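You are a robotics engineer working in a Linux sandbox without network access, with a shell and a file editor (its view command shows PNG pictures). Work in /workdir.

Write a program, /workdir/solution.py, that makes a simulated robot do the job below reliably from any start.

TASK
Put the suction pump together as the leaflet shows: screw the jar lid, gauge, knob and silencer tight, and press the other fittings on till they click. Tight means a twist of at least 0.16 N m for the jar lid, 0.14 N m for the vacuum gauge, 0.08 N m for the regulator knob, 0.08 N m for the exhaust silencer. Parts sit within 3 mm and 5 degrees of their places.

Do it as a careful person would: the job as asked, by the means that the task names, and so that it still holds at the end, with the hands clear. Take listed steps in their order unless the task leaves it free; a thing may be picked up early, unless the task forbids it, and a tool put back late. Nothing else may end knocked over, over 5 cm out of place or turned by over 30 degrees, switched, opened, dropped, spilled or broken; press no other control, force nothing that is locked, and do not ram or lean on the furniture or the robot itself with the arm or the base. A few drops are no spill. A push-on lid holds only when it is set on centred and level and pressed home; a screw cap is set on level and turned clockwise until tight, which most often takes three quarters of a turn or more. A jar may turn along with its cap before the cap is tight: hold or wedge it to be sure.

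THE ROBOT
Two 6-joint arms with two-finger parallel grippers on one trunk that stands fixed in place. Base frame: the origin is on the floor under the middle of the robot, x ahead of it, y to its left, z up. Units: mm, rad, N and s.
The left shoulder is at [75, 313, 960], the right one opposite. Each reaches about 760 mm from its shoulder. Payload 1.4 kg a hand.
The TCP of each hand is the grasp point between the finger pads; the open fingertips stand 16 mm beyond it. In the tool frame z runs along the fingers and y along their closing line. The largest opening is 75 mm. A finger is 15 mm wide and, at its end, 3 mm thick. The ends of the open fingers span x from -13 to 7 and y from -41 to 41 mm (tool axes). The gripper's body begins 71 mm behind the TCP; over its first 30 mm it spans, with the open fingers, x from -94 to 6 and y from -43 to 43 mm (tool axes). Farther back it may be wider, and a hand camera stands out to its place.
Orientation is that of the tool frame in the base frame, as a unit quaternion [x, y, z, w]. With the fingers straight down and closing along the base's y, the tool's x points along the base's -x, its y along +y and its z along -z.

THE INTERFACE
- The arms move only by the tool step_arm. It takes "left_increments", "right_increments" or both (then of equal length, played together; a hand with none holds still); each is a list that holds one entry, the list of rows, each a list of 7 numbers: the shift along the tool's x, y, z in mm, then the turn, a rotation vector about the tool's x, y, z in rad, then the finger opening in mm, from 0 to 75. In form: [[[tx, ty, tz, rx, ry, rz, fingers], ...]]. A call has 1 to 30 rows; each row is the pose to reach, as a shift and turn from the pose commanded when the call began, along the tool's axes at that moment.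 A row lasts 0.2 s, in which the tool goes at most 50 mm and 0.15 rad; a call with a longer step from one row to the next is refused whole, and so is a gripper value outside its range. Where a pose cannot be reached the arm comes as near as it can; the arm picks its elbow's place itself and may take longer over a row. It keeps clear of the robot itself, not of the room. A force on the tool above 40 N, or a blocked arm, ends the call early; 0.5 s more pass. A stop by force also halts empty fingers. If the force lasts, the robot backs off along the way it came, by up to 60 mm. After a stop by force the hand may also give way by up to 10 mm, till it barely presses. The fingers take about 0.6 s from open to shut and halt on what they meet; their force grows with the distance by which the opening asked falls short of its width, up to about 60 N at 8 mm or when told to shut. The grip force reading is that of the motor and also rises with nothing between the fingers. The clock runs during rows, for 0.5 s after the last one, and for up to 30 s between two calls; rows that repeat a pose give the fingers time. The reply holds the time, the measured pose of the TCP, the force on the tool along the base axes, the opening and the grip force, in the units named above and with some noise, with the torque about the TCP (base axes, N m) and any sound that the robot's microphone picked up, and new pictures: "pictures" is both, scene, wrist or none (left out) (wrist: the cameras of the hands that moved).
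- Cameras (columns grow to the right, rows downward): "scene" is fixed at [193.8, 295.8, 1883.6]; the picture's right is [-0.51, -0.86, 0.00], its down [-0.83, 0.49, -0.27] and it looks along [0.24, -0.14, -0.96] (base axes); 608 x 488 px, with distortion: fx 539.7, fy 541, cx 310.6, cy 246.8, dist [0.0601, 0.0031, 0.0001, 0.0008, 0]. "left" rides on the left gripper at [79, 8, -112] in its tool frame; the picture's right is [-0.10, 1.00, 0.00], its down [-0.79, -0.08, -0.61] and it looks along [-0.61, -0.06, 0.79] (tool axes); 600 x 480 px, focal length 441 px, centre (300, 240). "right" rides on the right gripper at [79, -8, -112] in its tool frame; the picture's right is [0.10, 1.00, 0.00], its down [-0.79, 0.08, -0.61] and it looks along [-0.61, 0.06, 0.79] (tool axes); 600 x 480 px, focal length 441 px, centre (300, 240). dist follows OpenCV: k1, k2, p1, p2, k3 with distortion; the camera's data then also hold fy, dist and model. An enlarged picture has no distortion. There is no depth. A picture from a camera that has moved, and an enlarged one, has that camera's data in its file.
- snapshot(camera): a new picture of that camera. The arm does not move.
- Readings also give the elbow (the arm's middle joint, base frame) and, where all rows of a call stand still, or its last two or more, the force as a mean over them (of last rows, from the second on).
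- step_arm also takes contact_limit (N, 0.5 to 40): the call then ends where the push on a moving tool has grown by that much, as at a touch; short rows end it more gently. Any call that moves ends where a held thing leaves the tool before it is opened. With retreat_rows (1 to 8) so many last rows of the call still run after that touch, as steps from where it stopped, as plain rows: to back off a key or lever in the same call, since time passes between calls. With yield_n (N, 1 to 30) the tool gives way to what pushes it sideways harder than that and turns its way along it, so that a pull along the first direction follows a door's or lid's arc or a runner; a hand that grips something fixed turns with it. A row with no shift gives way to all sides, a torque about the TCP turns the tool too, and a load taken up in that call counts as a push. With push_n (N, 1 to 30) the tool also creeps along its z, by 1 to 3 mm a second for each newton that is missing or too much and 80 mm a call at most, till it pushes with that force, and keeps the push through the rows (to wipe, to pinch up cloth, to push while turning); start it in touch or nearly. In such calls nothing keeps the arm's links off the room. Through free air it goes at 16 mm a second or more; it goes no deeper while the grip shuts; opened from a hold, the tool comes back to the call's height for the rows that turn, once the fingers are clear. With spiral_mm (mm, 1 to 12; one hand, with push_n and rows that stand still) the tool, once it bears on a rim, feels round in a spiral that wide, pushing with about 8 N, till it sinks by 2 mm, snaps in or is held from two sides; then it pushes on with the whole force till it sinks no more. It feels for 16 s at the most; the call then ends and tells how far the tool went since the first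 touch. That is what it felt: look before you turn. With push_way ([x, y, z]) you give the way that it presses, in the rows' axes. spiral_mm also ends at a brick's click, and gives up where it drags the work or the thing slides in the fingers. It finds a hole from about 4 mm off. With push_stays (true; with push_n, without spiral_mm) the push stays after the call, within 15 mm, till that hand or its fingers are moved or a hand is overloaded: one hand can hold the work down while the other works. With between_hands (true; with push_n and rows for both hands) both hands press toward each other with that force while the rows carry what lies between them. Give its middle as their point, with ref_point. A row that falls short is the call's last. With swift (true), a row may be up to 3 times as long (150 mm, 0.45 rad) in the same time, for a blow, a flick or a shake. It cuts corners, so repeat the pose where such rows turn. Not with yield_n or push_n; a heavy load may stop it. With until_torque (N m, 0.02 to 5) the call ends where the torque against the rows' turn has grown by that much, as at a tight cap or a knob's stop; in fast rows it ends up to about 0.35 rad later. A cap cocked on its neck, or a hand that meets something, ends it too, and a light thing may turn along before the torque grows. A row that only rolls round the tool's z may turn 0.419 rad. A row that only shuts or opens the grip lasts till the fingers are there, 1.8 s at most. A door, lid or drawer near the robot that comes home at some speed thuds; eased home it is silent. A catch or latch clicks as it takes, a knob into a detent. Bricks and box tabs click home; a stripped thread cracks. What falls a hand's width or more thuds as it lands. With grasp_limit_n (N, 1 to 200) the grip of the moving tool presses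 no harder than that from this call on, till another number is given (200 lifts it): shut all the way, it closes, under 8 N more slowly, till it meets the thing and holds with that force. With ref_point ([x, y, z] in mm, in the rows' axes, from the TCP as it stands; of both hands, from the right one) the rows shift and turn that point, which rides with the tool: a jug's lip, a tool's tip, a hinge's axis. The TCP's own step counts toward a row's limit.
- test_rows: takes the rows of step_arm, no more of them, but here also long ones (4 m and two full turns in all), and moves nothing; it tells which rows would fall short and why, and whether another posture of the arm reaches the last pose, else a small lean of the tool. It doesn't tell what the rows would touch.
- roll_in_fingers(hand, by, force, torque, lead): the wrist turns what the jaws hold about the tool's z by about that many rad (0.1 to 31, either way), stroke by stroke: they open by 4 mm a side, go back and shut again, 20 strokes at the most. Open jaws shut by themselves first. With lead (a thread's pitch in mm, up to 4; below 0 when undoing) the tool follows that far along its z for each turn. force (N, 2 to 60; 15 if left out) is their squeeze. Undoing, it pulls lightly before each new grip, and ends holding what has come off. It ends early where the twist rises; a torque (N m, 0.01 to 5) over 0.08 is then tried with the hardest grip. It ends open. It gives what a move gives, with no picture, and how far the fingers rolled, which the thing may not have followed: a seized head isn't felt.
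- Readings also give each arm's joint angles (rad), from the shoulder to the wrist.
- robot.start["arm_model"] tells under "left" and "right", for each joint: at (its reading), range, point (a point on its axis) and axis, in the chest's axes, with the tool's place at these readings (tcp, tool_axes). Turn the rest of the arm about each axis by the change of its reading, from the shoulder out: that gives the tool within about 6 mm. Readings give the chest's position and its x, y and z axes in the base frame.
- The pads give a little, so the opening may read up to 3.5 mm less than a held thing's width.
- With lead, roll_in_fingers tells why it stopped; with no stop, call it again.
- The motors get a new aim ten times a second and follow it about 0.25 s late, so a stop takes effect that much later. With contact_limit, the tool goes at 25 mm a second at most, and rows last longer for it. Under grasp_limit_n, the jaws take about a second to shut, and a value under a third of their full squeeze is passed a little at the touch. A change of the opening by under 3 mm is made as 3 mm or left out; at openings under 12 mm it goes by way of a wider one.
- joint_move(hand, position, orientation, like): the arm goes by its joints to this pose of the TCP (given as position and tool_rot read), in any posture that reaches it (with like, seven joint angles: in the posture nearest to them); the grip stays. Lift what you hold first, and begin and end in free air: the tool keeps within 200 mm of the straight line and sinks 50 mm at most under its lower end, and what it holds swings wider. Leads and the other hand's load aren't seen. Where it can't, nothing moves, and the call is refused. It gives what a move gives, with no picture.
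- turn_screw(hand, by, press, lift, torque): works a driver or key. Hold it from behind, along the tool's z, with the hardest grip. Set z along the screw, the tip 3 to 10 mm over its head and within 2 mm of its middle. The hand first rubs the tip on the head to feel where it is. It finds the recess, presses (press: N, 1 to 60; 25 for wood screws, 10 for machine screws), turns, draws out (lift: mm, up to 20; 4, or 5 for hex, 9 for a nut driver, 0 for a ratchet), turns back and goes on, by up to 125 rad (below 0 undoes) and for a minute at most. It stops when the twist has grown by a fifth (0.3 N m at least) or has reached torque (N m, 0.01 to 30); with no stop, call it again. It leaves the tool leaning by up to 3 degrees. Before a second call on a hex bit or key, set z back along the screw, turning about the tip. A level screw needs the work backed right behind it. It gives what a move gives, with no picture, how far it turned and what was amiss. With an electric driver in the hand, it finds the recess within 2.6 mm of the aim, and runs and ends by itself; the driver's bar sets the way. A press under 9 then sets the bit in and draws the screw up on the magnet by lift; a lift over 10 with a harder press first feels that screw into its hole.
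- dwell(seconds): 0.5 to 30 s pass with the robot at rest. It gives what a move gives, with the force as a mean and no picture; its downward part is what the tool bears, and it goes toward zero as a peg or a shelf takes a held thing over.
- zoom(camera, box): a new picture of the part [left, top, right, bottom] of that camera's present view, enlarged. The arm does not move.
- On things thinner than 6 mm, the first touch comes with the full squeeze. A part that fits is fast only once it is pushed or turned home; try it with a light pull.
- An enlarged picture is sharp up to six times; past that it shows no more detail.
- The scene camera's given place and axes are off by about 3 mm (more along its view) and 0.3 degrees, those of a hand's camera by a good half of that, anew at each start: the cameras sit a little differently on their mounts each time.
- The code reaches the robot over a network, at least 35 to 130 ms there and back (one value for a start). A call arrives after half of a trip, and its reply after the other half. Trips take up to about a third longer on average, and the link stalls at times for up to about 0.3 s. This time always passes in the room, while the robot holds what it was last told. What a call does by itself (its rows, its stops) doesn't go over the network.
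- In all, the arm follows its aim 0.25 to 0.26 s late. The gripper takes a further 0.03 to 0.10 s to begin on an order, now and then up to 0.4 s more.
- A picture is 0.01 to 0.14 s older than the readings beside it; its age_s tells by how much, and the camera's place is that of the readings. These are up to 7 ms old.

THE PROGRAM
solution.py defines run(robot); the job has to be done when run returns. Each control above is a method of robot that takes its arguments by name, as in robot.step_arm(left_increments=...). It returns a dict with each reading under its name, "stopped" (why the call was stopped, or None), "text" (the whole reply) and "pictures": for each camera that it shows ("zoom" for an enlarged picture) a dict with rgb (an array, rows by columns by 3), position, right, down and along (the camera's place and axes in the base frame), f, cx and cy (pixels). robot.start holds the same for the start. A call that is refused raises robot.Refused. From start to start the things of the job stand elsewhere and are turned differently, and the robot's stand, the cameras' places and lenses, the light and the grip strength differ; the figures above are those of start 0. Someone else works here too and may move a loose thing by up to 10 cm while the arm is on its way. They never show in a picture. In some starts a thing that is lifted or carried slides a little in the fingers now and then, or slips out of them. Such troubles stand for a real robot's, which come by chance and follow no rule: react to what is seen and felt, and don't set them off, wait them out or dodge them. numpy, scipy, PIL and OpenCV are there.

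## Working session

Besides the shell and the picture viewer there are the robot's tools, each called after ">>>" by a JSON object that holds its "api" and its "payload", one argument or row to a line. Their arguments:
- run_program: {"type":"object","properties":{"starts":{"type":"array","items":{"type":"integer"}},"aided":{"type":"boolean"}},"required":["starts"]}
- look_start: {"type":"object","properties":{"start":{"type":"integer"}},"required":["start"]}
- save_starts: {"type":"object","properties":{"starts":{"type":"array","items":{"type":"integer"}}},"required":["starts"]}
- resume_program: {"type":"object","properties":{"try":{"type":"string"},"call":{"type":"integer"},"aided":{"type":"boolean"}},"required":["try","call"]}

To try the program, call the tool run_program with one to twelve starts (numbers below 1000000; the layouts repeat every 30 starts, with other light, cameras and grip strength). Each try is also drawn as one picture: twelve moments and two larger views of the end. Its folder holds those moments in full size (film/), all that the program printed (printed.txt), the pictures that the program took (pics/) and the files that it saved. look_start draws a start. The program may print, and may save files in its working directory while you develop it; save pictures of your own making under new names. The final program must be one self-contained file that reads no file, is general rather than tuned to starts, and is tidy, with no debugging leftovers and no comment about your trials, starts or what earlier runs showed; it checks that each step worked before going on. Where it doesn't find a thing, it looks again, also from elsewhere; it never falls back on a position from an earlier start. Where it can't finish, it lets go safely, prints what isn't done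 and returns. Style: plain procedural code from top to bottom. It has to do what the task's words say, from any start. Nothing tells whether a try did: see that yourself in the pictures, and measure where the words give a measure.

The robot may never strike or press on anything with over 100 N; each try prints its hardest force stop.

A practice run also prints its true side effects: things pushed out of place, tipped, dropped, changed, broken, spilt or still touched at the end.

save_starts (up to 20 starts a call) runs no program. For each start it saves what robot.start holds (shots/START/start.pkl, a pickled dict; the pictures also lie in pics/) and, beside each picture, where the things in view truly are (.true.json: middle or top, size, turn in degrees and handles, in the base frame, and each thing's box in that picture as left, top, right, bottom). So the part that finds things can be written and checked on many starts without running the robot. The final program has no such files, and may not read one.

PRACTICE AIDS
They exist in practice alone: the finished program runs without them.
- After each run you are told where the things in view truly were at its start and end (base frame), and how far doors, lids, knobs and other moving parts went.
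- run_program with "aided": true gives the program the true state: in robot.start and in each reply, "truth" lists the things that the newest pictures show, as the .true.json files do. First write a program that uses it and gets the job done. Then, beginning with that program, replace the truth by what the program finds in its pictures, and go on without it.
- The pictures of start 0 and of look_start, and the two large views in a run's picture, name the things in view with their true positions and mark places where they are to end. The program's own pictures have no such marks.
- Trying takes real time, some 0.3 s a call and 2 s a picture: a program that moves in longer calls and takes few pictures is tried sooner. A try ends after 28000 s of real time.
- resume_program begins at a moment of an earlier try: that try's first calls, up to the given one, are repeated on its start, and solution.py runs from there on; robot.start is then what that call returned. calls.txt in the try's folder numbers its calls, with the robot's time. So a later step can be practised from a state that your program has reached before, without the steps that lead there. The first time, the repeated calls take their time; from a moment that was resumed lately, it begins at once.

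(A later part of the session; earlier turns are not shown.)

```bash
cd /workdir && cat src/c_vision.py
```

```text
# ---------------------------------------------------------------- what is known about the scene

world = {}
arms = {}

# Each arm's calibration: its joints' offsets, play and sag, the camera's place on the hand, the arm's on the trunk.
OFFSET, PLAY, SAG, MOUNT, ROOT = (slice(6 * k, 6 * k + 6) for k in range(5))
CALIBRATION_SPREAD = np.array([0.006, 0.015, 0.02, 0.06, 0.04, 0.06] + [0.002] * 6 + [1e-6, 0.003, 0.004, 0.012, 0.012, 0.003]
                              + [2.5] * 3 + [0.003] * 3 + [12, 6, 4, 0.005, 0.012, 1e-6])
JOINT_SPREAD = np.array([0.003, 0.002, 0.002, 0.003, 0.003, 0.004])


def root_error(hand):
    root = pose(None, shoulder(hand))
    return nudged(root, arms[hand]["calibration"][ROOT]) @ inverse(root)


def mount(hand):
    return nudged(CAMERA_MOUNT[hand], arms[hand]["calibration"][MOUNT])


def weight_levers(hand, q):
    """The lever of the gripper's weight about each joint, in metres."""
    T, hinges, axes = chain(hand, q)
    return -np.cross(axes, hinges[5] + 60 * T[:3, 2] - hinges)[:, 2] / 1000


def joint_error(state):
    """True less read joint angles, for an arm as it stands or as it stood for a picture."""
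    calibration = arms[state["hand"]]["calibration"]
    return calibration[OFFSET] + calibration[PLAY] * state["lag"] + calibration[SAG] * state["levers"] + state["error"]


def tool_pose(state):
    return root_error(state["hand"]) @ forward(state["hand"], state["q"] + joint_error(state))


def camera_pose(state):
    return tool_pose(state) @ mount(state["hand"])


def put(name, T, parent=None):
    """Notes a thing's pose in the base frame, or in the frame of the hand or thing that carries it."""
    world["things"][name] = {"pose": T, "parent": parent}


def parent_of(name):
    return world["things"][name]["parent"] if name in world["things"] else None


def pose_of(name, view=None):
    if name is None:
        return np.eye(4)
    if name in HANDS:
        return tool_pose(view if view is not None and view["hand"] == name else arms[name])
    return pose_of(parent_of(name), view) @ world["things"][name]["pose"]


def middle_of(name):
    return apply(pose_of(name), SHAPES[name]["middle"])


def pass_to(name, parent):
    put(name, inverse(pose_of(parent)) @ pose_of(name), parent)


def floor_height(points):
    """The height of the table, tray floor or pump under each point."""
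    height = np.full(np.shape(points)[:-1], TABLE_Z)
    for name, k in (("jar tray", 0), ("jar tray", 3), ("fittings tray", 0), ("pump", 0), ("pump", 1)):
        if name in world["things"]:
            box = SHAPES[name]["bulk"][k]
            over = (np.abs(apply(inverse(pose_of(name)), points) - box[:3])[..., :2] < box[3:5]).all(-1)
            height = np.where(over, TABLE_Z + box[2] + box[5], height)
    return height


# ---------------------------------------------------------------- pictures and outlines


def colour_features(rgb):
    logs = np.log(rgb + 12)
    return np.stack([logs[..., 0] - logs[..., 1], logs[..., 2] - logs[..., 1], logs.mean(-1)], -1)


def likeness(features, colour, slack):
    """How well balanced pixel colours suit a colour class, from 0 to 1."""
    model = COLOURS[colour].astype(np.float32)
    return 1 / (1 + (((features - model[..., :3]) ** 2 / (model[..., 3:] ** 2 + slack ** 2)).sum(-1) / 9) ** 2)


def project(view, points):
    return points[..., :2] / np.maximum(points[..., 2:], 1) * view["f"] + view["c"]


def sample(layer, uv, outside=0):
    """Values of a picture-sized layer at the nearest pixels."""
    u, v = np.rint(uv[..., 0]).astype(int), np.rint(uv[..., 1]).astype(int)
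    rows, columns = layer.shape[:2]
    inside = (u >= 3) & (v >= 3) & (u < columns - 3) & (v < rows - 3)
    return np.where(inside, layer[np.clip(v, 0, rows - 1), np.clip(u, 0, columns - 1)], outside)


def make_view(hand, picture):
    arm = arms[hand]
    view = {key: np.copy(arm[key]) for key in ("q", "lag", "levers")}
    view.update(hand=hand, error=np.zeros(6), f=picture["f"], c=np.array([picture["cx"], picture["cy"]]) - 0.5,
                fingers=hand_shape(max(arm["opening"], 0)),
                image=cv2.GaussianBlur(picture["rgb"].astype(np.float32), (0, 0), 0.7) * arm["gain"])
    hidden = np.zeros(view["image"].shape[:2], np.uint8)
    for quad in project(view, apply(inverse(mount(hand)), view["fingers"]["quads"])):
        cv2.fillPoly(hidden, [np.rint(quad).astype(np.int32)], 1)
    view["clear"] = cv2.dilate(hidden, np.ones((9, 9), np.uint8)) == 0
    return view


def copies(views):
    """The views again, for a fit that is to leave their cameras' places as they are."""
    return [{**view, "error": view["error"].copy()} for view in views]


def balance_colours(hand, views):
    """Scales a camera's colours so that the lit table reads as a neutral 100."""
    grid = np.stack(np.meshgrid(np.arange(320, 720, 8), np.arange(-500, 600, 8), [TABLE_Z]), -1).reshape(-1, 3)
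    pixels = []
    for view in views:
        uv = project(view, apply(inverse(camera_pose(view)), grid))
        u, v = np.rint(uv[sample(view["clear"], uv, False)]).astype(int).T
        pixels.append(view["image"][v, u])
    pixels = np.concatenate(pixels)
    features = colour_features(pixels)
    kept = (np.abs(features[:, :2]).max(1) < 0.28) & (features[:, 2] > np.percentile(features[:, 2], 40))
    for reach in (0.1, 0.06, 0.04):
        kept &= np.linalg.norm(features[:, :2] - np.median(features[kept, :2], 0), axis=1) < reach
    gain = (100 / np.percentile(pixels[kept], 60, axis=0)).astype(np.float32)
    arms[hand]["gain"] = arms[hand]["gain"] * gain
    for view in views:
        view["image"] *= gain


def solids_in(view, without=()):
    """The known things as (shape, pose) in a view's camera frame."""
    to_camera = inverse(camera_pose(view))
    solids = [(SHAPES[name], to_camera @ pose_of(name, view)) for name in world["things"] if name not in without]
    other = OTHER[view["hand"]]
    return solids + ([(hand_shape(arms[other]["opening"]), to_camera @ pose_of(other))] if held_by(other) else [])


def cast(solids, rays):
    """Depth, colour class and surface normal of what each ray meets first; near ties go to the first solid."""
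    depth, colour, normal = np.full(len(rays), 1e9), np.full(len(rays), BARE), np.zeros((len(rays), 3))
    directions = unit(rays)
    for number, (solid, T) in enumerate(solids):
        near = np.flatnonzero(np.linalg.norm(np.cross(directions, apply(T, solid["middle"])), axis=1) < solid["radius"])
        if not len(near):
            continue
        quads, normals = apply(T, solid["quads"]), solid["normals"] @ T[:3, :3].T
        planes = (normals * quads[:, 0]).sum(1)
        for first, last in solid["groups"]:
            corners, chosen = quads[first:last].reshape(-1, 3), near
            if corners[:, 2].min() > 5:
                flat = corners[:, :2] / corners[:, 2:]
                chosen = near[((rays[near, :2] >= flat.min(0)) & (rays[near, :2] <= flat.max(0))).all(1)]
            if not len(chosen):
                continue
            faces = first + np.flatnonzero(planes[first:last] < 0)
            sides = np.cross(quads[faces], np.roll(quads[faces], -1, 1))
            within = rays[chosen] @ sides[:, 0].T <= 1e-9
            for k in (1, 2, 3):
                within &= rays[chosen] @ sides[:, k].T <= 1e-9
            ray, face = np.nonzero(within)
            ray, face = chosen[ray], faces[face]
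            reach = planes[face] / ((normals[face] * rays[ray]).sum(1) - 1e-12) + 2.5 * (number > 0)
            order = np.argsort(-reach)
            order = order[(reach[order] > 5) & (reach[order] < depth[ray[order]])]
            ray, face = ray[order], face[order]
            depth[ray], colour[ray], normal[ray] = reach[order], solid["colour"][face], normals[face]
    return depth, colour, normal


def outline(view, solid, T, others, spacing=3.0, masked=True):
    """Points on the visible edges of a shape at pose T in the camera frame, with the colours on their two sides."""
    facing = ((inverse(T)[:3, 3] - solid["quads"][:, 0]) * solid["normals"]).sum(1) > 0
    first, second = facing[solid["faces"]].T
    a, b = apply(T, solid["a"]), apply(T, solid["b"])
    edge = np.flatnonzero(((first != second) | (first & second & solid["sharp"])) & (a[:, 2] > 20) & (b[:, 2] > 20))
    along = project(view, b[edge]) - project(view, a[edge])
    spans = np.minimum(np.linalg.norm(along, axis=1), 1500) + 1e-9
    ends = np.cumsum(spans)
    marks = np.arange(spacing / 2, spans.sum() - 1e-6, spacing)
    k = np.searchsorted(ends, marks)
    edge, share = edge[k], 1 - (ends[k] - marks) / spans[k]
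    points = a[edge] + (b[edge] - a[edge]) * share[:, None]
    line = {"edge": edge, "share": share, "points": points, "uv": project(view, points),
            "out": unit(along[k, ::-1] * (-1, 1)) * np.where(first[edge], 1, -1)[:, None],
            "face": np.where(first[edge], solid["faces"][edge, 0], solid["faces"][edge, 1])}
    kept = sample(view["clear"] | (not masked), line["uv"], False)
    line = {key: value[kept] for key, value in line.items()}
    rays = line["points"] / line["points"][:, 2:]
    rays[:, :2] += line["out"] * 1e-5
    depth, line["outer"], normal = cast([(solid, T)] + others, rays)
    line["inner"] = solid["colour"][line["face"]]
    up = camera_pose(view)[2, :3]
    slope = np.where(depth < 1e9, normal @ up, 1) - solid["normals"][line["face"]] @ T[:3, :3].T @ up
    kept = (depth > line["points"][:, 2] - 0.5) & ((line["inner"] != line["outer"]) | (np.abs(slope) > 0.5))
    return {key: value[kept] for key, value in line.items()}


def edge_candidates(view, line, reach):
    """Offsets of picture edges across each outline point, weighted by contrast and by the colours beside them."""
    steps = np.arange(-reach - 3, reach + 4)
    profile = 0
    for aside in (-1.3, 0, 1.3):
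        uv = (line["uv"] + aside * line["out"][:, ::-1] * (1, -1))[:, None] + line["out"][:, None] * steps[:, None]
        profile = profile + cv2.remap(view["image"], uv.astype(np.float32), None, cv2.INTER_LINEAR,
                                      borderMode=cv2.BORDER_REPLICATE) / 3
    slope = np.linalg.norm(profile[:, 3:-1] - profile[:, 1:-3], axis=2)
    before, here, after = slope[:, :-2], slope[:, 1:-1], slope[:, 2:]
    peak = (here >= before) & (here > after)
    offsets = steps[3:-3] + np.where(peak, (before - after) / (2 * (before + after - 2 * here) - 1e-9), 0)
    contrast = here / (profile[:, 3:-3].mean(2) + 20)
    features = colour_features(profile)
    inner, outer = (likeness(features, line[side][:, None], 0.025) for side in ("inner", "outer"))
    suits = np.maximum(inner[:, :-6], inner[:, 1:-5]) * (0.3 + 0.7 * np.maximum(outer[:, 5:-1], outer[:, 6:]))
    return offsets, peak * suits * contrast ** 3 / (contrast ** 3 + 0.11 ** 3)


# ---------------------------------------------------------------- fitting shapes to pictures

RESTING = (100, 100, 0.3, 0.004, 0.004, 1.0)
LEANING = (10, 10, 2, 0.04, 0.04, 0.3)
TUMBLED = (10, 10, 10, 0.3, 0.3, 0.5)
STANDING = (30, 30, 0.05, 0.0002, 0.0002, 0.1)
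SETTLED = (2.0, 2.0, 0.05, 0.0002, 0.0002, 0.015)
FIXED = (0.01, 0.01, 0.01, 0.0001, 0.0001, 0.0001)
WIDEST = (40, 24, 15, 9, 5, 3, 1.6, 1)
WIDE, MEDIUM, NARROW = WIDEST[1:], WIDEST[3:], WIDEST[5:]
SCATTERED = (16, 1.6, 1)


def leverage(points, pulls, axes, origin):
    """How the edge offsets change with a shift along given axes and a turn about them at an origin."""
    return np.c_[pulls @ axes, np.cross(points - origin, pulls) @ axes]


def sensitivities(view, name, line, calibrate):
    """For each unknown that moves this outline in this view, how it does so."""
    hand, camera, inside = view["hand"], camera_pose(view), line["points"]
    pulls = np.c_[line["out"], -(line["out"] * inside[:, :2]).sum(1) / inside[:, 2]] * view["f"] / inside[:, 2:]
    points, pulls = apply(camera, inside), pulls @ camera[:3, :3].T
    effects = {}
    while name in world["things"]:
        effects[name] = leverage(points, pulls, pose_of(parent_of(name), view)[:3, :3],
                                 apply(pose_of(name, view), SHAPES[name]["middle"]))
        name = parent_of(name)
    _, hinges, axes = chain(hand, view["q"] + joint_error(view))
    joints = -(np.cross(points[:, None] - apply(root_error(hand), hinges), pulls[:, None]) * axes).sum(2) * (name != hand)
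    effects[id(view["error"])] = joints
    if calibrate:
        effects[hand] = np.c_[joints, joints * view["lag"], joints * view["levers"],
                              -leverage(points, pulls, tool_pose(view)[:3, :3], camera[:3, 3]),
                              -leverage(points, pulls, np.eye(3), shoulder(hand)) * (name != hand)]
    return effects


def edge_pulls(block, step, blur):
    """How strongly each picture edge draws the points of an outline, once the unknowns have changed by a step."""
    moved = block["effect"] @ step[block["slot"]]
    return block["weights"] * np.exp(-0.5 * ((block["offsets"] - moved[:, None]) / blur) ** 2)


def improved(blocks, stiffness, present, step, blurs):
    """The step of the unknowns that the edges draw toward, from a first guess."""
    for blur in blurs:
        normal, right = np.diag(stiffness), -stiffness * present
        for block in blocks:
            slot, effect, pulls = block["slot"], block["effect"], edge_pulls(block, step, blur)
            total = pulls.sum(1) + 1e-9
            trust = total / (total + 0.2) / (1 + 0.5 * blur ** 2)
            normal[np.ix_(slot, slot)] += effect.T @ (effect * trust[:, None])
            right[slot] += effect.T @ (trust * (pulls * block["offsets"]).sum(1) / total)
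        step = np.linalg.solve(normal, right)
    return step


def best_step(blocks, stiffness, present):
    """Improves the most promising of many random steps, so that a shadow's edge isn't taken for a thing's."""
    steps = 2 * world["random"].normal(size=(3000, len(present))) / np.sqrt(stiffness) - present
    promise = 0
    for block in blocks:
        response = np.log(0.03 + cv2.GaussianBlur(block["weights"], (17, 1), 2.5))
        width = response.shape[1]
        moved = np.rint(block["effect"] @ steps[:, block["slot"]].T).astype(int) + width // 2
        promise += np.take_along_axis(response, np.clip(moved, 0, width - 1), 1).sum(0)
    steps = [improved(blocks, stiffness, present, step, (3, 3, 2, 2, 1.6, 1.6, 1, 1)) for step in steps[np.argsort(-promise)[:120]]]
    steps += [improved(blocks, stiffness, present, 0 * present, np.repeat(WIDEST[k:], 4)) for k in (2, 3, 4, 5)]
    merits = [sum(np.log(0.2 + edge_pulls(block, step, 1).max(1)).sum() for block in blocks) for step in steps]
    return steps[np.argmax(merits - 0.4 * (present + steps) ** 2 @ stiffness)]


def fit(views, spreads, blurs=MEDIUM, calibrate=False, steady=False):
    """Moves the named things, each within its spread, and the cameras until outlines and pictures agree.

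    Returns for each thing the share of its outline that the pictures bear out, and the number of points in view.
    """
    if not views:
        return {name: (0, 0) for name in spreads}
    priors = {**spreads, **{id(view["error"]): JOINT_SPREAD / (8 if steady else 1) for view in views}}
    values = {**{name: np.zeros(6) for name in spreads}, **{id(view["error"]): view["error"] for view in views}}
    if calibrate:
        priors.update({hand: CALIBRATION_SPREAD for hand in HANDS})
        values.update({hand: arms[hand]["calibration"] for hand in HANDS})
    ends = np.cumsum([len(spread) for spread in priors.values()])
    slots = {key: np.arange(end - len(priors[key]), end) for key, end in zip(priors, ends)}
    stiffness = 1 / np.concatenate(list(priors.values())) ** 2
    begun = {name: world["things"][name]["pose"] @ pose(None, SHAPES[name]["middle"]) for name in spreads}
    origin = np.concatenate([values[key] for key in priors]) * steady
    for blur in blurs:
        blocks = []
        for view in views:
            to_camera = inverse(camera_pose(view))
            lines = {name: outline(view, SHAPES[name], to_camera @ pose_of(name, view), solids_in(view, [name]),
                                   3 if name in PARTS else 5 + blur / 2) for name in spreads}
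            if calibrate:
                line = outline(view, view["fingers"], inverse(mount(view["hand"])), [], 8, masked=False)
                tips = (apply(mount(view["hand"]), line["points"])[:, 2] > -30) & (line["outer"] != BLACK)
                lines[view["hand"]] = {key: value[tips] for key, value in line.items()}
            for name, line in lines.items():
                if len(line["uv"]) > 3:
                    effects = {key: effect for key, effect in sensitivities(view, name, line, calibrate).items() if key in slots}
                    offsets, weights = edge_candidates(view, line, int(2.2 * (min(blur, 4) if name in HANDS else blur) + 2))
                    blocks.append({"name": name, "slot": np.concatenate([slots[key] for key in effects]),
                                   "effect": np.hstack(list(effects.values())), "offsets": offsets, "weights": weights})
        present = np.concatenate([values[key] for key in priors]) - origin
        if blocks and blur == SCATTERED[0]:
            step = best_step(blocks, stiffness, present)
        else:
            step = improved(blocks, stiffness, present, 0 * present, [blur] * 5)
        for key, slot in slots.items():
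            values[key] += step[slot]
        for name, T in begun.items():
            moved = nudged(T, values[name])
            if name in PARTS and not KINDS[name]["period"]:
                moved[:3, :3] = T[:3, :3] if name == "ball" else swing(T[:3, 2], moved[:3, 2]) @ T[:3, :3]
            world["things"][name]["pose"] = moved @ pose(None, -SHAPES[name]["middle"])
    support = {name: np.concatenate([[]] + [edge_pulls(block, step, blur).max(1) for block in blocks if block["name"] == name])
               for name in spreads}
    return {name: (borne.sum() / (len(borne) + 3), len(borne)) for name, borne in support.items()}


# ---------------------------------------------------------------- searching for things


def unclaimed(view, without):
    """The pixels that neither the fingers nor known things cover."""
    mask = view["clear"].astype(np.uint8)
    for solid, T in solids_in(view, without):
        for first, last in solid["groups"]:
            corners = apply(T, solid["quads"][first:last, 0])
            if corners[:, 2].min() > 20:
                cv2.fillConvexPoly(mask, cv2.convexHull(np.rint(project(view, corners)).astype(np.int32)), 0)
    return mask


def evidence(view, name):
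    """For each colour of a thing, a picture that is positive where it shows, negative where not and 0 where hidden."""
    features = colour_features(cv2.GaussianBlur(view["image"], (0, 0), 1.2))
    open_to_view = unclaimed(view, TRAYS + (name,))
    ground = {colour: likeness(features, colour, 0.004) for colour in (BARE, TEAL)}
    layers = {}
    for colour in set(SHAPES[name]["colour"]):
        own = likeness(features, colour, 0.004)
        rival = sum(value for other, value in ground.items() if other != colour)
        layers[colour] = (own / (own + rival + 0.2) - 0.42) * open_to_view
    return layers


def work_area(points, border):
    """Whether points lie among the trays and the pump, or within a border beside or behind them."""
    corners = np.concatenate([apply(pose_of(name), SHAPES[name]["corners"]) for name in LANDMARKS])[:, :2]
    ways = circle(1, 48)[:, :2]
    limits = (corners @ ways.T).max(0) + border * np.clip(1.2 + ways[:, 0], 0, 1)
    inside = (points[..., :2] @ ways.T < limits).all(-1)
    if "leaflet" in world["things"]:
        local = apply(inverse(pose_of("leaflet")), points)
        inside &= (np.abs(local[..., 0]) > 215) | (local[..., 1] < -100)
    return inside


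def resting_pose(name, R, place):
    """A thing's pose when it lies turned by R with its middle over a place."""
    solid = SHAPES[name]
    height = floor_height(np.r_[place[:2], 0]) - (solid["corners"] @ R[2]).min() if name in PARTS else TABLE_Z
    return pose(R, np.r_[place[:2] - (R @ solid["middle"])[:2], height])


def telling_colour(name, R):
    """The first of a thing's telling colours that shows from above when it is turned by R."""
    solid = SHAPES[name]
    return max(KINDS[name]["colours"], key=lambda colour: (solid["normals"][solid["colour"] == colour] @ R[2]).max() > 0.3)


def coverage(view, layers, name, T, shifts):
    """For each shift of a thing from pose T, how much more its colours show within its outline than around it."""
    solid, to_camera = SHAPES[name], inverse(camera_pose(view))
    middle = apply(to_camera @ T, solid["middle"])
    span = np.linspace(-1.1, 1.1, 19) * solid["radius"] / middle[2]
    rays = np.stack(np.meshgrid(span, span, [0]), -1).reshape(-1, 3) + middle / middle[2]
    depth, colour, _ = cast([(solid, to_camera @ T)], rays)
    around = colour == BARE
    uv = project(view, rays * np.where(around, middle[2], depth)[:, None] + (shifts @ to_camera[:3, :3].T)[:, None])
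    within = sum(sample(layer, uv[:, colour == c]).sum(1) for c, layer in layers.items())
    return within - 0.5 * (~around).sum() * sample(layers[telling_colour(name, T[:3, :3])], uv[:, around][:, ::3]).mean(1)


def best_views(views, point, count):
    """The nearest views in which a point is not behind the fingers."""
    seen = [(view, apply(inverse(camera_pose(view)), point)) for view in views]
    seen = [(view, inside) for view, inside in seen if inside[2] > 50 and sample(view["clear"], project(view, inside), False)]
    return [view for view, inside in sorted(seen, key=lambda item: length(item[1]))[:count]]


def guesses(name, views):
    """Likely poses of a thing, best first, from where its colours lie in the views."""
    solid, kind = SHAPES[name], KINDS[name]
    layers = {id(view): evidence(view, name) for view in views}
    cells = np.stack(np.meshgrid(np.arange(130, 900, 5.0), np.arange(-620, 760, 5.0), [0]), -1)[:, :, 0]
    floor, allowed = (floor_height(cells), work_area(cells, 130)) if name in PARTS else (TABLE_Z, 1)
    span = np.linspace(-1, 1, 13) * (6 + 0.4 * solid["radius"])
    shifts = np.stack(np.meshgrid(span, span, [0]), -1).reshape(-1, 3)
    found = []
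    for R in kind["rests"]:
        colour = telling_colour(name, R)
        core = R @ solid["quads"][solid["colour"] == colour].mean((0, 1))
        cells[..., 2] = floor + core[2] - (solid["corners"] @ R[2]).min()
        votes = [sample(layers[id(view)][colour], project(view, apply(inverse(camera_pose(view)), cells))) for view in views]
        votes = (np.sum(votes, 0) - 0.4) / (np.count_nonzero(votes, 0) + 1)
        spot, around = (cv2.GaussianBlur(np.maximum(votes + 0.25, 0) ** 2, (0, 0), solid["radius"] / k) for k in (14, 5))
        votes = (spot - 0.7 * around) * allowed
        period = 2 * np.pi if R[2, 2] < 0.999 else kind["period"]
        yaws = np.linspace(0, period, int(period * min(solid["radius"], 70) / 12) + 1, endpoint=False)
        for _ in range(5 if colour == WHITE else 3):
            if votes.max() < 0.002:
                break
            peak = cells.reshape(-1, 3)[votes.argmax()].copy()
            votes[(np.linalg.norm((cells - peak)[..., :2], axis=2) < solid["radius"] + 10) | (votes < votes.max() / 8)] = 0
            near = best_views(views, peak, 4 if name in PARTS else 12)
            trials = [resting_pose(name, rot_z(yaw) @ R, peak - rot_z(yaw) @ (core - R @ solid["middle"])) for yaw in yaws]
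            scores = np.array([sum((coverage(view, layers[id(view)], name, T, shifts) for view in near), np.zeros(len(shifts)))
                               for T in trials]) / (len(near) + 1)
            best = scores.max(1)
            tops = np.flatnonzero((best >= np.roll(best, 1)) & (best >= np.roll(best, -1)) & (best > 0))
            found += [(best[k], shifted(trials[k], shifts[scores[k].argmax()])) for k in tops[np.argsort(-best[tops])[:2]]]
    return [T for score, T in sorted(found, key=lambda item: -item[0]) if score > 0.25 * max(score for score, _ in found)]


def best_of(name, poses, views, spread, blurs):
    """Fits a thing from each of several poses and keeps the best result. Returns how well that fits."""
    parent, results = parent_of(name), []
    for T in poses:
        put(name, inverse(pose_of(parent)) @ T, parent)
        share = fit(copies(views), {name: spread}, blurs, steady=True)[name][0]
        results.append((share, world["things"][name]["pose"]))
    share, T = max(results, key=lambda result: result[0])
    put(name, T, parent)
    return share


def locate(name, views):
    """Fits a loose part from about the right pose; it leans only if that fits better. Returns how well it fits."""
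    views = copies(best_views(views, middle_of(name), 4))
    share, count = fit(views, {name: RESTING}, steady=True)[name]
    resting = pose_of(name)
    leaning = fit(views, {name: LEANING}, NARROW, steady=True)[name][0] if len(views) > 1 and share > 0.15 else 0
    if leaning < share + (0 if name in ("pipe", "handle") else 0.12):
        put(name, resting)
    return max(share, leaning) * count / (count + 10)


def find(name, views, fallen=False):
    """Searches the views for a loose part and notes where it is; a fallen one may lie anyhow. Returns whether it was found."""
    world["things"].pop(name, None)
    results = []
    for T in guesses(name, views)[:12]:
        put(name, T)
        trials = [(locate(name, views), pose_of(name))]
        near = best_views(views, middle_of(name), 4)
        if fallen and len(near) > 2 and trials[0][0] > 0.08:
            trials.append((best_of(name, [T, pose_of(name)], near, TUMBLED, WIDE) - 0.08, pose_of(name)))
        del world["things"][name]
        results += [(share, T) for share, T in trials if clearance(np.c_[[apply(T, SHAPES[name]["middle"])], 0], TRAYS) > 5]
        if len(results) > 2 + 4 * fallen and max(share for share, _ in results) > KINDS[name]["proof"] + 0.15:
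            break
    share, T = max(results, key=lambda item: item[0], default=(0, None))
    if share > KINDS[name]["proof"]:
        put(name, T)
    return name in world["things"]
```

```bash
cd /workdir && cat src/d_motion.py src/e_survey.py
```

```text
# ---------------------------------------------------------------- reach and clearance

TRUNK = np.array([block(165, 435, 790, 890), drum(145, 0, 880), drum(60, 880, 1900), drum(65, 880, 990, 60, 300),
                  drum(65, 880, 990, 60, -300)])


class Setback(Exception):
    """A step didn't go as planned."""


def attempt(what, step, *arguments):
    """Runs a step, and tells of a setback in it. Returns whether there was none."""
    try:
        step(*arguments)
    except (Setback, world["robot"].Refused) as setback:
        print(f"{what}: {setback}")
        return False
    return True


def true_joints(hand):
    return arms[hand]["q"] + joint_error(arms[hand])


def joints_at(hand, T):
    """The true joint angles for a tool pose or a stack of them."""
    return joints_for(hand, inverse(root_error(hand)) @ T)


def joint_room(hand, q):
    """How far true joint angles stay from the limits and from a stretched elbow; negative if out of reach."""
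    read = q - arms[hand]["calibration"][OFFSET]
    room = np.minimum(read - JOINT_LOW, JOINT_HIGH - read).min(-1)
    return np.nan_to_num(np.minimum(room, (read[..., 2] - 0.53) / 2) - 0.03, nan=-1)


def finger_balls():
    """Balls (x, y, z, radius) that fill the finger on the +y side when the hand is shut."""
    sections, balls = np.array(FINGER), []
    for z in (14.5, 11, 7, 2, -4, -11, -19, -28, -38, -49, -58):
        front, back, inner, outer = (np.interp(z, sections[:, 0], sections[:, k]) for k in (1, 2, 3, 4))
        r = max((outer - inner) / 2 + 0.3, 1.5)
        count = int((front - back - 2 * r) / (4 + r)) + 2
        balls += [(x, inner + r, z, r) for x in np.linspace(back + r - 2, front - r, count)]
    return np.array(balls)


FINGER_BALLS = finger_balls()
BODY_BALLS = np.array([(x, y, -79, 14) for x in np.linspace(-88, -5, 5) for y in np.linspace(-32, 32, 4)]
                      + [(-44, 0, z, 34) for z in (-112, -140, -166)] + [(x, 0, -118, 16) for x in (0, 22, 44, 62)]
                      + [(86, y, -121, 21) for y in (-7, 7)], float)


def hand_balls(opening):
    finger = FINGER_BALLS + (0, opening / 2, 0, 0)
    return np.vstack([finger, finger * (1, -1, 1, 1), BODY_BALLS])


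def part_balls(name, T):
    """Points on the skin of a part at pose T, as balls of no size."""
    solid = SHAPES[name]
    skin = np.vstack([solid["a"] + (solid["b"] - solid["a"]) * share for share in np.linspace(0, 1, 10)])
    skin = skin[np.unique(np.rint(skin / max(5, solid["radius"] / 6)), axis=0, return_index=True)[1]]
    return np.c_[apply(T, skin), np.zeros(len(skin))]


def carried(T, balls):
    points = apply(T, balls[:, :3])
    return np.concatenate([points, np.broadcast_to(balls[:, 3:], points.shape[:-1] + (1,))], -1)


def arm_balls(hand, q, at_tool):
    """Balls that fill an arm and the given balls at its tool, for true joint angles or a stack of them."""
    T, hinges, axes = chain(hand, q)
    centres = [hinges[..., k, :] + (hinges[..., k + 1, :] - hinges[..., k, :]) * share
               for k, shares in ((1, (0.5, 0.75, 1)), (2, (0.2, 0.4, 0.6, 0.8, 1))) for share in shares]
    centres += [hinges[..., 4, :] + axes[..., 4, :] * side for side in (-45, 60)]
    links = apply(root_error(hand), np.stack(centres, -2))
    links = np.concatenate([links, np.full(links.shape[:-1] + (1,), 45.0)], -1)
    return np.concatenate([links, carried(root_error(hand) @ T, at_tool)], -2)


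def bulk_distance(bulk, points):
    beyond = np.abs(points[..., None, :] - bulk[:, :3]) - bulk[:, 3:6]
    x, y, z = beyond[..., 0] + bulk[:, 6], beyond[..., 1] + bulk[:, 6], beyond[..., 2]
    flat = np.hypot(np.maximum(x, 0), np.maximum(y, 0)) + np.minimum(np.maximum(x, y), 0) - bulk[:, 6]
    return (np.hypot(np.maximum(flat, 0), np.maximum(z, 0)) + np.minimum(np.maximum(flat, z), 0)).min(-1)


def gap_to(balls, name, T, most=60.0):
    """The least distance of each set of balls from a thing at pose T, or most if that is less."""
    solid = SHAPES[name]
    local = apply(inverse(T), balls[..., :3])
    near = (np.abs(local - solid["middle"]) < solid["corners"].max(0) - solid["middle"] + most + balls[..., 3:]).all(-1)
    gaps = np.full(near.shape, float(most))
    gaps[near] = bulk_distance(solid["bulk"], local[near]) - balls[near][:, 3]
    return np.minimum(gaps.min(-1), most)


def clearance(balls, without=(), most=60.0):
    """The least distance of each set of balls from the table, the wall on its left and the things on it."""
    gaps = np.minimum((np.minimum(balls[..., 2] - TABLE_Z, world["wall"] - balls[..., 1]) - balls[..., 3]).min(-1), most)
    for name in world["things"]:
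        if name not in without and parent_of(name) not in HANDS:
            gaps = np.minimum(gaps, gap_to(balls, name, pose_of(name), most))
    return gaps


def trunk_gap(balls):
    """How far an arm's balls keep from the robot's trunk, from the forearm on."""
    return (bulk_distance(TRUNK, balls[..., 4::2, :3]) - balls[..., 4::2, 3]).min(-1)


def gap_between(balls, others):
    squares = (balls[..., :3] ** 2).sum(-1)[..., None] + (others[:, :3] ** 2).sum(-1) - 2 * balls[..., :3] @ others[:, :3].T
    return (np.sqrt(np.maximum(squares, 0)) - balls[..., 3:] - others[:, 3]).min((-1, -2))


def held_by(hand):
    return next((name for name in world["things"] if parent_of(name) == hand), None)


def lose(name):
    """Forgets a part that is no longer where it was, but for the place to look first."""
    world["lost"][name] = middle_of(name)
    del world["things"][name]


def laden_balls(hand):
    """The hand as it is, with what it holds."""
    name, balls = held_by(hand), hand_balls(arms[hand]["opening"])
    return np.vstack([balls, part_balls(name, world["things"][name]["pose"])]) if name else balls


def arm_clearance(hand, q):
    """Each posture's distance from things, from the trunk and from the other arm."""
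    balls = arm_balls(hand, q, laden_balls(hand))
    other = arm_balls(OTHER[hand], true_joints(OTHER[hand]), laden_balls(OTHER[hand])[::2])
    unseen = (balls[..., 2] - balls[..., 3]).min(-1) - world["unseen top"]
    return np.minimum.reduce([clearance(balls), gap_between(balls, other), trunk_gap(balls) + 15, unseen])


# ---------------------------------------------------------------- moving the arms

STIFFNESS = np.array([80.0, 80, 80, 10, 10, 10])
# How far a joint trails its command through friction, and how much that and its droop grow with the weight's lever.
FRICTION = np.array([0.0065, 0.009, 0.0085, 0.012, 0.0115, 0.012])
BINDING = np.array([0, 0.068, 0.024, 0.028, 0.12, 0])
DROOP = np.array([0, 0.022, 0.008, 0.014, 0.095, 0])
BACK_AND_ON = np.array([[-1], [1]])
DRAG = np.array([0.3, 0.3, 0.3, 0.75, 0.75, 0.75])
SWEEP = np.array([20, 20, 16, 9, 7, 5])
PARKED = np.array([-0.9, -0.15, 1.8, 1.4, np.pi / 2, 0.0])


def take_in(reply):
    for hand, arm in arms.items():
        q = np.delete(reply[hand + "_joint angles"], 2)
        levers = jacobian(hand, q)[:3]
        q += levers.T @ np.linalg.solve(levers @ levers.T + 4e4 * np.eye(3), reply[hand + "_position"] - forward(hand, q)[:3, 3])
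        arm["lag"] = np.clip(arm["lag"] + (q - arm.get("q", q)) / 0.004, -1, 1)
        arm.update(q=q, levers=weight_levers(hand, q), opening=reply[hand + "_opening"],
                   force=np.array(reply.get(hand + "_mean force", reply[hand + "_wrist_force"])))
    world["heard"] += " ".join(line for line in reply["text"].splitlines() if line.startswith("heard"))
    return reply


def rest_here(hand):
    """Makes the arm's present pose its commanded one."""
    arm = arms[hand]
    q = np.clip(arm["q"], JOINT_LOW + 0.01, JOINT_HIGH - 0.01)
    T = forward(hand, q)
    arm.update(command=q, push=np.zeros(3))
    try:
        take_in(world["robot"].joint_move(hand=hand, position=T[:3, 3].tolist(), like=np.insert(q, 2, 0).tolist(),
                                          orientation=Rotation.from_matrix(T[:3, :3]).as_quat().tolist()))
    except world["robot"].Refused as refusal:
        print(f"The {hand} arm keeps its last command: {refusal}")


def strides(hand, path):
    """The size of each step between joint vectors: the tool's shift in mm, or what its or a joint's turn is worth."""
    T = forward(hand, path)
    turns = rot_vector(T[1:, :3, :3] @ np.swapaxes(T[:-1, :3, :3], 1, 2))
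    return np.maximum.reduce([np.linalg.norm(np.diff(T[:, :3, 3], axis=0), axis=1), 310 * np.linalg.norm(turns, axis=1),
                              200 * np.abs(np.diff(path, axis=0)).max(1)])


def drive(hand, commands, opening=None, **options):
    """Sends the motors through joint commands, one row each unless a step is too long; half-way the opening may change.

    Returns whether a torque limit among the options ended the move.
    """
    arm = arms[hand]
    path = np.vstack([arm["command"], np.clip(commands, JOINT_LOW + (0, 0, 0.3, 0, 0, 0) + 0.005, JOINT_HIGH - 0.005)])
    counts = (strides(hand, path) / (115 if options.get("swift") else 45)).astype(int) + 1
    path = np.vstack([np.linspace(a, b, n + 1)[1:] for a, b, n in zip(path, path[1:], counts)])
    grips = np.full(len(path), float(arm["grip"]))
    if opening is not None:
        arm["grip"] = grips[len(path) // 2:] = opening
    for piece in np.array_split(np.arange(len(path)), (len(path) + 29) // 30):
        steps = inverse(forward(hand, arm["command"])) @ forward(hand, path[piece])
        rows = np.c_[steps[:, :3, 3], rot_vector(steps[:, :3, :3]), grips[piece]]
        reply = take_in(world["robot"].step_arm(**{hand + "_increments": [rows.tolist()]}, **options))
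        arm["command"], stopped = path[piece[-1]], reply["stopped"]
        if stopped:
            for each in HANDS:
                rest_here(each)
            if "left the tool" in stopped and held_by(hand):
                lose(held_by(hand))
            if "torque" not in stopped:
                raise Setback(f"the {hand} arm was {stopped}")
            return True
        if held_by(hand) and arm["opening"] < arm["hold"]["width"] / 2 - 1:
            lose(held_by(hand))
            raise Setback("it has slipped out of the fingers")
        if "out of reach" in reply["text"]:
            rest_here(hand)
            break
    return False


def friction(hand, q):
    """How far each joint's command has to lead in order to turn it back, and on."""
    levers = weight_levers(hand, q)
    levers[1] -= 0.6 * levers[2]
    return arms[hand]["friction"] + BACK_AND_ON * BINDING * np.abs(levers) - DROOP * levers


def holding(hand, q, lead=0):
    """The command under which an arm at q keeps up its push and is about to turn each joint back (-1) or on (1)."""
    back, on = friction(hand, q)
    load = jacobian(hand, q + joint_error(arms[hand]), PAD)[:3].T @ arms[hand]["push"] / 1000 / STIFFNESS
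    return q + load + (on + back) / 2 + (on - back) / 2 * lead


def commands_along(hand, path, pace, rest):
    """Commands that follow true joint angles at pace mm a row, leading each joint by its friction and drag."""
    arm = arms[hand]
    if joint_room(hand, path).min() < -0.15:
        raise Setback(f"the way is out of the {hand} arm's reach")
    path = np.vstack([arm["q"], path - joint_error(arm)])
    path = np.vstack([path[0]] + [np.linspace(a, b, 7)[1:] for a, b in zip(path, path[1:])])
    clock = np.r_[0, np.cumsum(strides(hand, path) / pace + 1e-9)]
    speed = np.r_[0.5, np.ones(int(clock[-1])), 0.6, 0.2]
    times = np.r_[0, np.cumsum(speed)] / speed.sum() * clock[-1]
    path = np.stack([np.interp(times, clock, column) for column in path.T], 1)
    rates = np.gradient(np.vstack([path, path[-1]]), axis=0)
    lead, commands = np.zeros(6), []
    for k in range(1, len(path)):
        lead = np.clip(lead + (path[k] - path[k - 1]) / 0.002, -1, 1)
        commands.append(holding(hand, path[k], lead) + DRAG * rates[k])
    arm["lead"] = lead
    return commands + [holding(hand, path[-1], lead)] * rest


def glide(hand, poses, pace=12.0, rest=1):
    """Moves the tool along straight lines through the poses."""
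    path, here = [], tool_pose(arms[hand])
    for T in poses:
        step = difference(T, here)
        count = int(max(length(step[:3]) / 8, length(step[3:]) / 0.05)) + 1
        path += [nudged(here, step * (k + 1) / count) for k in range(count)]
        here = T
    drive(hand, commands_along(hand, joints_at(hand, np.array(path)), pace, rest))


def is_free(hand, a, b, ends):
    """Whether the way from one posture to another keeps 28 mm clear, or near a route's ends as clear as these are."""
    path = np.linspace(a, b, int(np.abs(b - a) @ SWEEP) + 3)
    for part in (path[1::5], path):
        places = forward(hand, part)[:, :3, 3]
        needed = np.minimum(28, np.min([gap - 2 + 0.2 * np.linalg.norm(places - end, axis=1) for end, gap in ends], 0))
        if (arm_clearance(hand, part) < needed).any():
            return False
    return not held_by(hand) or places[:, 0].min() > min(260, *(end[0] - 10 for end, _ in ends))


def route(hand, goal):
    """Joint waypoints to a goal, from two trees of free ways that grow about the straight one until they meet."""
    start, random = true_joints(hand), world["random"]
    ends = [(forward(hand, q)[:3, 3], arm_clearance(hand, q)) for q in (start, goal)]
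    if is_free(hand, start, goal, ends):
        return [goal]
    trees = [[[start]], [[goal]]]
    for attempt in range(1600):
        aside = random.normal(size=6) * (0.4, 0.4, 0.5, 0.6, 0.5, 0.4) - (0, 0.4, 0, 0, 0, 0)
        aim = np.clip(start + (goal - start) * random.uniform() + (0.1 + attempt / 700) * aside, JOINT_LOW + 0.12, JOINT_HIGH - 0.12)
        ways = [min(tree, key=lambda way: np.abs(way[-1] - aim) @ SWEEP) for tree in trees]
        grown, other = ways[attempt % 2], ways[1 - attempt % 2]
        via = grown[-1] + (aim - grown[-1]) * random.uniform(0.2, 1)
        if joint_room(hand, via) > 0 and is_free(hand, grown[-1], via, ends):
            trees[attempt % 2].append(grown + [via])
            if is_free(hand, via, other[-1], ends):
                return shortened(hand, ways[0] + [via] + ways[1][::-1], ends)
    raise Setback(f"no free way for the {hand} arm")


def shortened(hand, way, ends):
    """The waypoints after the first that can't be left out."""
    if len(way) == 1:
        return []
    farthest = next(k for k in range(len(way) - 1, 0, -1) if k == 1 or is_free(hand, way[0], way[k], ends))
    return [way[farthest]] + shortened(hand, way[farthest:], ends)


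def travel(hand, goal, opening=None, rest=2):
    """Brings an arm to true joint angles round what is in the way, and learns its friction from where it stops."""
    arm = arms[hand]
    arm["opening"] = max(arm["opening"], opening or 0)
    path = np.array(route(hand, goal))
    arm["error"] = np.zeros(6)
    drive(hand, commands_along(hand, path, 38, rest), opening)
    if np.abs(true_joints(hand) - goal).max() > 0.1:
        raise Setback(f"the {hand} arm didn't get where it was sent")
    surprise = np.clip(arm["command"] - arm["q"] - friction(hand, arm["q"]), -0.012, 0.012)
    arm["friction"] += 0.05 * rest * (arm["lead"] == BACK_AND_ON) * surprise


def set_grip(hand, opening, force=200):
    arms[hand]["grip"] = opening
    drive(hand, [arms[hand]["command"]], grasp_limit_n=force)


def snap(hand):
    return make_view(hand, world["robot"].snapshot(camera=hand)["pictures"][hand])


def begin(robot):
    world.update(robot=robot, things={}, fitted=[], lost={}, doubted={}, change=None, heard="", wall=630, random=np.random.default_rng(0))
    world["unseen top"] = TABLE_Z + 160
    for hand in HANDS:
        arms[hand] = {"hand": hand, "calibration": np.zeros(len(CALIBRATION_SPREAD)), "gain": np.ones(3, np.float32),
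                      "error": np.zeros(6), "lag": np.zeros(6), "friction": BACK_AND_ON * FRICTION, "grip": 75}
    take_in(robot.start)
    for hand in HANDS:
        rest_here(hand)

# ---------------------------------------------------------------- looking round

# Places of the left hand (x, y, z; yaw, lean and side tilt in degrees) from which its camera scans the table.
SCAN = ((350, 340, 1040, -70, -10, 20), (350, 470, 1040, -50, -10, 20), (350, 530, 1040, -50, -20, 20),
        (500, 450, 1010, -50, -10, 20), (570, 280, 1000, -80, -10, 20), (350, 110, 1030, -100, -20, 20),
        (260, 120, 1000, -30, 0, 0), (330, 200, 1060, -15, 20, 0), (240, 150, 1000, -10, 0, 0), (370, 120, 1010, 30, 0, -10),
        (470, 130, 980, 20, 10, -10), (500, 430, 1010, 70, 10, -10), (340, 370, 1040, 110, -10, -10), (450, 450, 1010, 0, 15, 0))
SEARCH_ORDER = ("ball", "gasket", "lid", "knob", "wand", "silencer", "elbow", "pipe", "jar", "holster", "cage", "gauge", "filter",
                "handle")


def scan(hand):
    """Pictures of the table from high up; the right arm mirrors the left one."""
    views = []
    for *place, yaw, lean, side in SCAN:
        R = rot_z(np.radians(yaw)) @ rot_y(-np.radians(lean)) @ rot_x(np.radians(side)) @ DOWN
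        travel(hand, joints_for("left", pose(R, place)), 75)
        views.append(snap(hand))
    travel(hand, PARKED, rest=0)
    balance_colours(hand, views)
    return views


def calibrate_roughly(hand, views):
    """Sets the wrist's offsets so that the trays' colour falls on the same places in all of a hand's views."""
    cells = np.stack(np.meshgrid(np.arange(150, 750, 9), np.arange(-560, 720, 9), [TABLE_Z + 8]), -1).reshape(-1, 3)
    layers = [np.where(likeness(colour_features(view["image"]), TEAL, 0.02) > 0.5, 1, -1) * view["clear"] for view in views]

    def discord(offsets):
        arms[hand]["calibration"][3:6] = offsets
        votes = np.array([sample(layer, project(view, apply(inverse(camera_pose(view)), cells)))
                          for view, layer in zip(views, layers)])
        ayes, noes = (votes > 0).sum(0), (votes < 0).sum(0)
        return (ayes * noes).sum() / (ayes * (ayes + noes - 1) + 1e-3).sum() + offsets @ offsets

    discord(minimize(discord, np.zeros(3), method="Nelder-Mead",
                     options={"initial_simplex": 0.06 * np.eye(4, 3) - 0.015, "xatol": 0.002, "fatol": 1}).x)


def find_leaflet(views):
    """Notes where the leaflet stands facing the robot, going by the fine detail of its print."""
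    face = np.stack(np.meshgrid(np.linspace(-203, 203, 22), [0], np.linspace(8, 300, 9)), -1)[0]
    face = apply(pose(rot_x(-0.61), (0, -94, TABLE_Z)), face)
    xs, ys = np.arange(300, 1300, 10), np.arange(-600, 800, 10)
    cells, votes = np.stack(np.meshgrid(xs, ys, face[0, :, 2], indexing="ij"), -1), []
    for view in views:
        shade = np.log(view["image"].mean(2) + 12)
        printed = (np.abs(shade - cv2.GaussianBlur(shade, (0, 0), 2)) > 0.025) & (shade > 3.9)
        layer = np.minimum(2 * cv2.GaussianBlur(printed.astype(np.float32), (0, 0), 6), 1) - 0.5
        votes.append(sample(layer * unclaimed(view, ()), project(view, apply(inverse(camera_pose(view)), cells))))
    votes = (np.sum(votes, 0) - 0.2) / (np.count_nonzero(votes, 0) + 1)
    trials = []
    for yaw in np.radians(np.arange(-120, -59, 3)):
        steps = np.rint(face @ rot_z(yaw).T / 10).astype(int)
        scores = sum(np.roll(votes[..., k], -step[:2], (0, 1)) for column in steps for k, step in enumerate(column))
        i, j = np.unravel_index(scores.argmax(), scores.shape)
        trials.append((scores.max(), pose(rot_z(yaw), (xs[i], ys[j], TABLE_Z))))
    score, T = max(trials, key=lambda trial: trial[0])
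    if score > 0:
        put("leaflet", T)
        fit(copies(views), {"leaflet": STANDING}, WIDE, steady=True)


def find_pump(views):
    """Finds the pump and calibrates the arms on it. Returns whether the pictures bear that out."""
    rough = {hand: arms[hand]["calibration"].copy() for hand in HANDS}
    for T in guesses("pump", views)[:3]:
        put("pump", T)
        if fit(copies(views), {"pump": STANDING}, WIDEST, calibrate=True)["pump"][0] > KINDS["pump"]["proof"]:
            return True
        for hand in HANDS:
            arms[hand]["calibration"] = rough[hand].copy()
    return False


def find_landmarks(views):
    """Finds the pump and the trays, and calibrates the arms on them. Returns whether the pictures bear that out."""
    world["things"].clear()
    trays = guesses("jar tray", views) if find_pump(views) else []
    trays = trays[:1] + [T for T in trays if length(T[:3, 3] - trays[0][:3, 3]) > 250][:1]
    if len(trays) < 2:
        return False
    for name, T in zip(TRAYS, trays):
        best_of(name, [T], views, STANDING, WIDEST[:5])
        best_of(name, [pose_of(name) @ pose(rot_z(yaw)) for yaw in (0, np.pi / 2)], views, STANDING, WIDEST[:5])
    support = fit(views, dict.fromkeys(LANDMARKS, STANDING), WIDE[1:], calibrate=True)
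    tell_trays_apart(views)
    return all(support[name][0] > KINDS[name]["proof"] for name in LANDMARKS)


def tell_trays_apart(views):
    """Settles which tray is which, and which way round each lies, by where their sockets show."""
    places = [world["things"].pop(name)["pose"] for name in TRAYS]
    best = {}
    for k, T in enumerate(places):
        for name in TRAYS:
            trials = []
            for turned in (T, T @ pose(rot_z(np.pi))):
                put(name, turned)
                share, count = fit(copies(best_views(views, T[:3, 3], 8)), {name: FIXED}, (1,), steady=True)[name]
                trials.append(((share - 0.25) * count, turned))
            best[name, k] = max(trials, key=lambda trial: trial[0])
            del world["things"][name]
    order = max(((0, 1), (1, 0)), key=lambda order: sum(best[key][0] for key in zip(TRAYS, order)))
    for name, k in zip(TRAYS, order):
        put(name, best[name, k][1])


def viewpoint(hand, point, distances, cost):
    """The cheapest free posture in which a hand's camera sees a point past the fingers, or None."""
    yaw, lean, side, distance = world["random"].uniform((-2, -0.5, -0.6, distances[0]), (2, 0.9, 0.6, distances[1]), (1500, 4)).T
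    offset = point - shoulder(hand)
    R = rot_z(np.arctan2(offset[1], offset[0]) + yaw) @ rot_y(-lean) @ rot_x(side) @ DOWN
    sight = R @ (-0.4, 0, 0.917)
    q = joints_at(hand, pose(R, point - sight * distance[:, None] - R @ mount(hand)[:3, 3]))
    usable = np.flatnonzero((joint_room(hand, q) > 0.04) & (sight[:, 2] < -0.4))
    for k in usable[np.argsort(cost(q[usable], sight[usable]))][:80]:
        line = np.c_[point - sight[k] * np.arange(50, distance[k], 10)[:, None]]
        if arm_clearance(hand, q[k]) > 32 and clearance(np.c_[line, np.zeros(len(line))]) > 8:
            return q[k]
    return None


def look_from_elsewhere(hand, point, views, opening, distances=(200, 380)):
    """Adds a picture of a point, taken in a posture unlike those of the views so far."""
    earlier = np.array([view["q"] for view in views if view["hand"] == hand] + [PARKED])

    def cost(q, sight):
        return 0.3 * np.linalg.norm(q - arms[hand]["q"], axis=1) - np.linalg.norm((q[:, None] - earlier) * (1, 1, 1, 2, 1.5, 0.5), axis=2).min(1)

    goal = viewpoint(hand, point, distances, cost)
    if goal is not None:
        travel(hand, goal, opening)
        views.append(snap(hand))


def survey():
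    """Calibrates the arms and finds the pump, the trays, the leaflet and the parts."""
    for hand in HANDS:
        travel(hand, PARKED, rest=0)
    views = []
    for hand in HANDS:
        own = scan(hand)
        calibrate_roughly(hand, own)
        views += own
    if not find_landmarks(views):
        raise Setback("the pump and the trays were not found")
    world["wall"] = pose_of("jar tray")[1, 3] + 290
    find_leaflet(views)
    found = [name for name in SEARCH_ORDER if find(name, views)]
    world["unseen top"] = TABLE_Z - 60
    for hand in HANDS:
        for opening in (50, 25, 0, 75):
            look_from_elsewhere(hand, middle_of("pump") + 45 * UP, views, opening)
        travel(hand, PARKED, rest=0)
    fit(views, {**dict.fromkeys(LANDMARKS, STANDING), **dict.fromkeys(found, RESTING)}, (6, 3, 1.6, 1, 1), calibrate=True)
    for name in SEARCH_ORDER:
        if name not in found:
            find(name, views)
    return views
```

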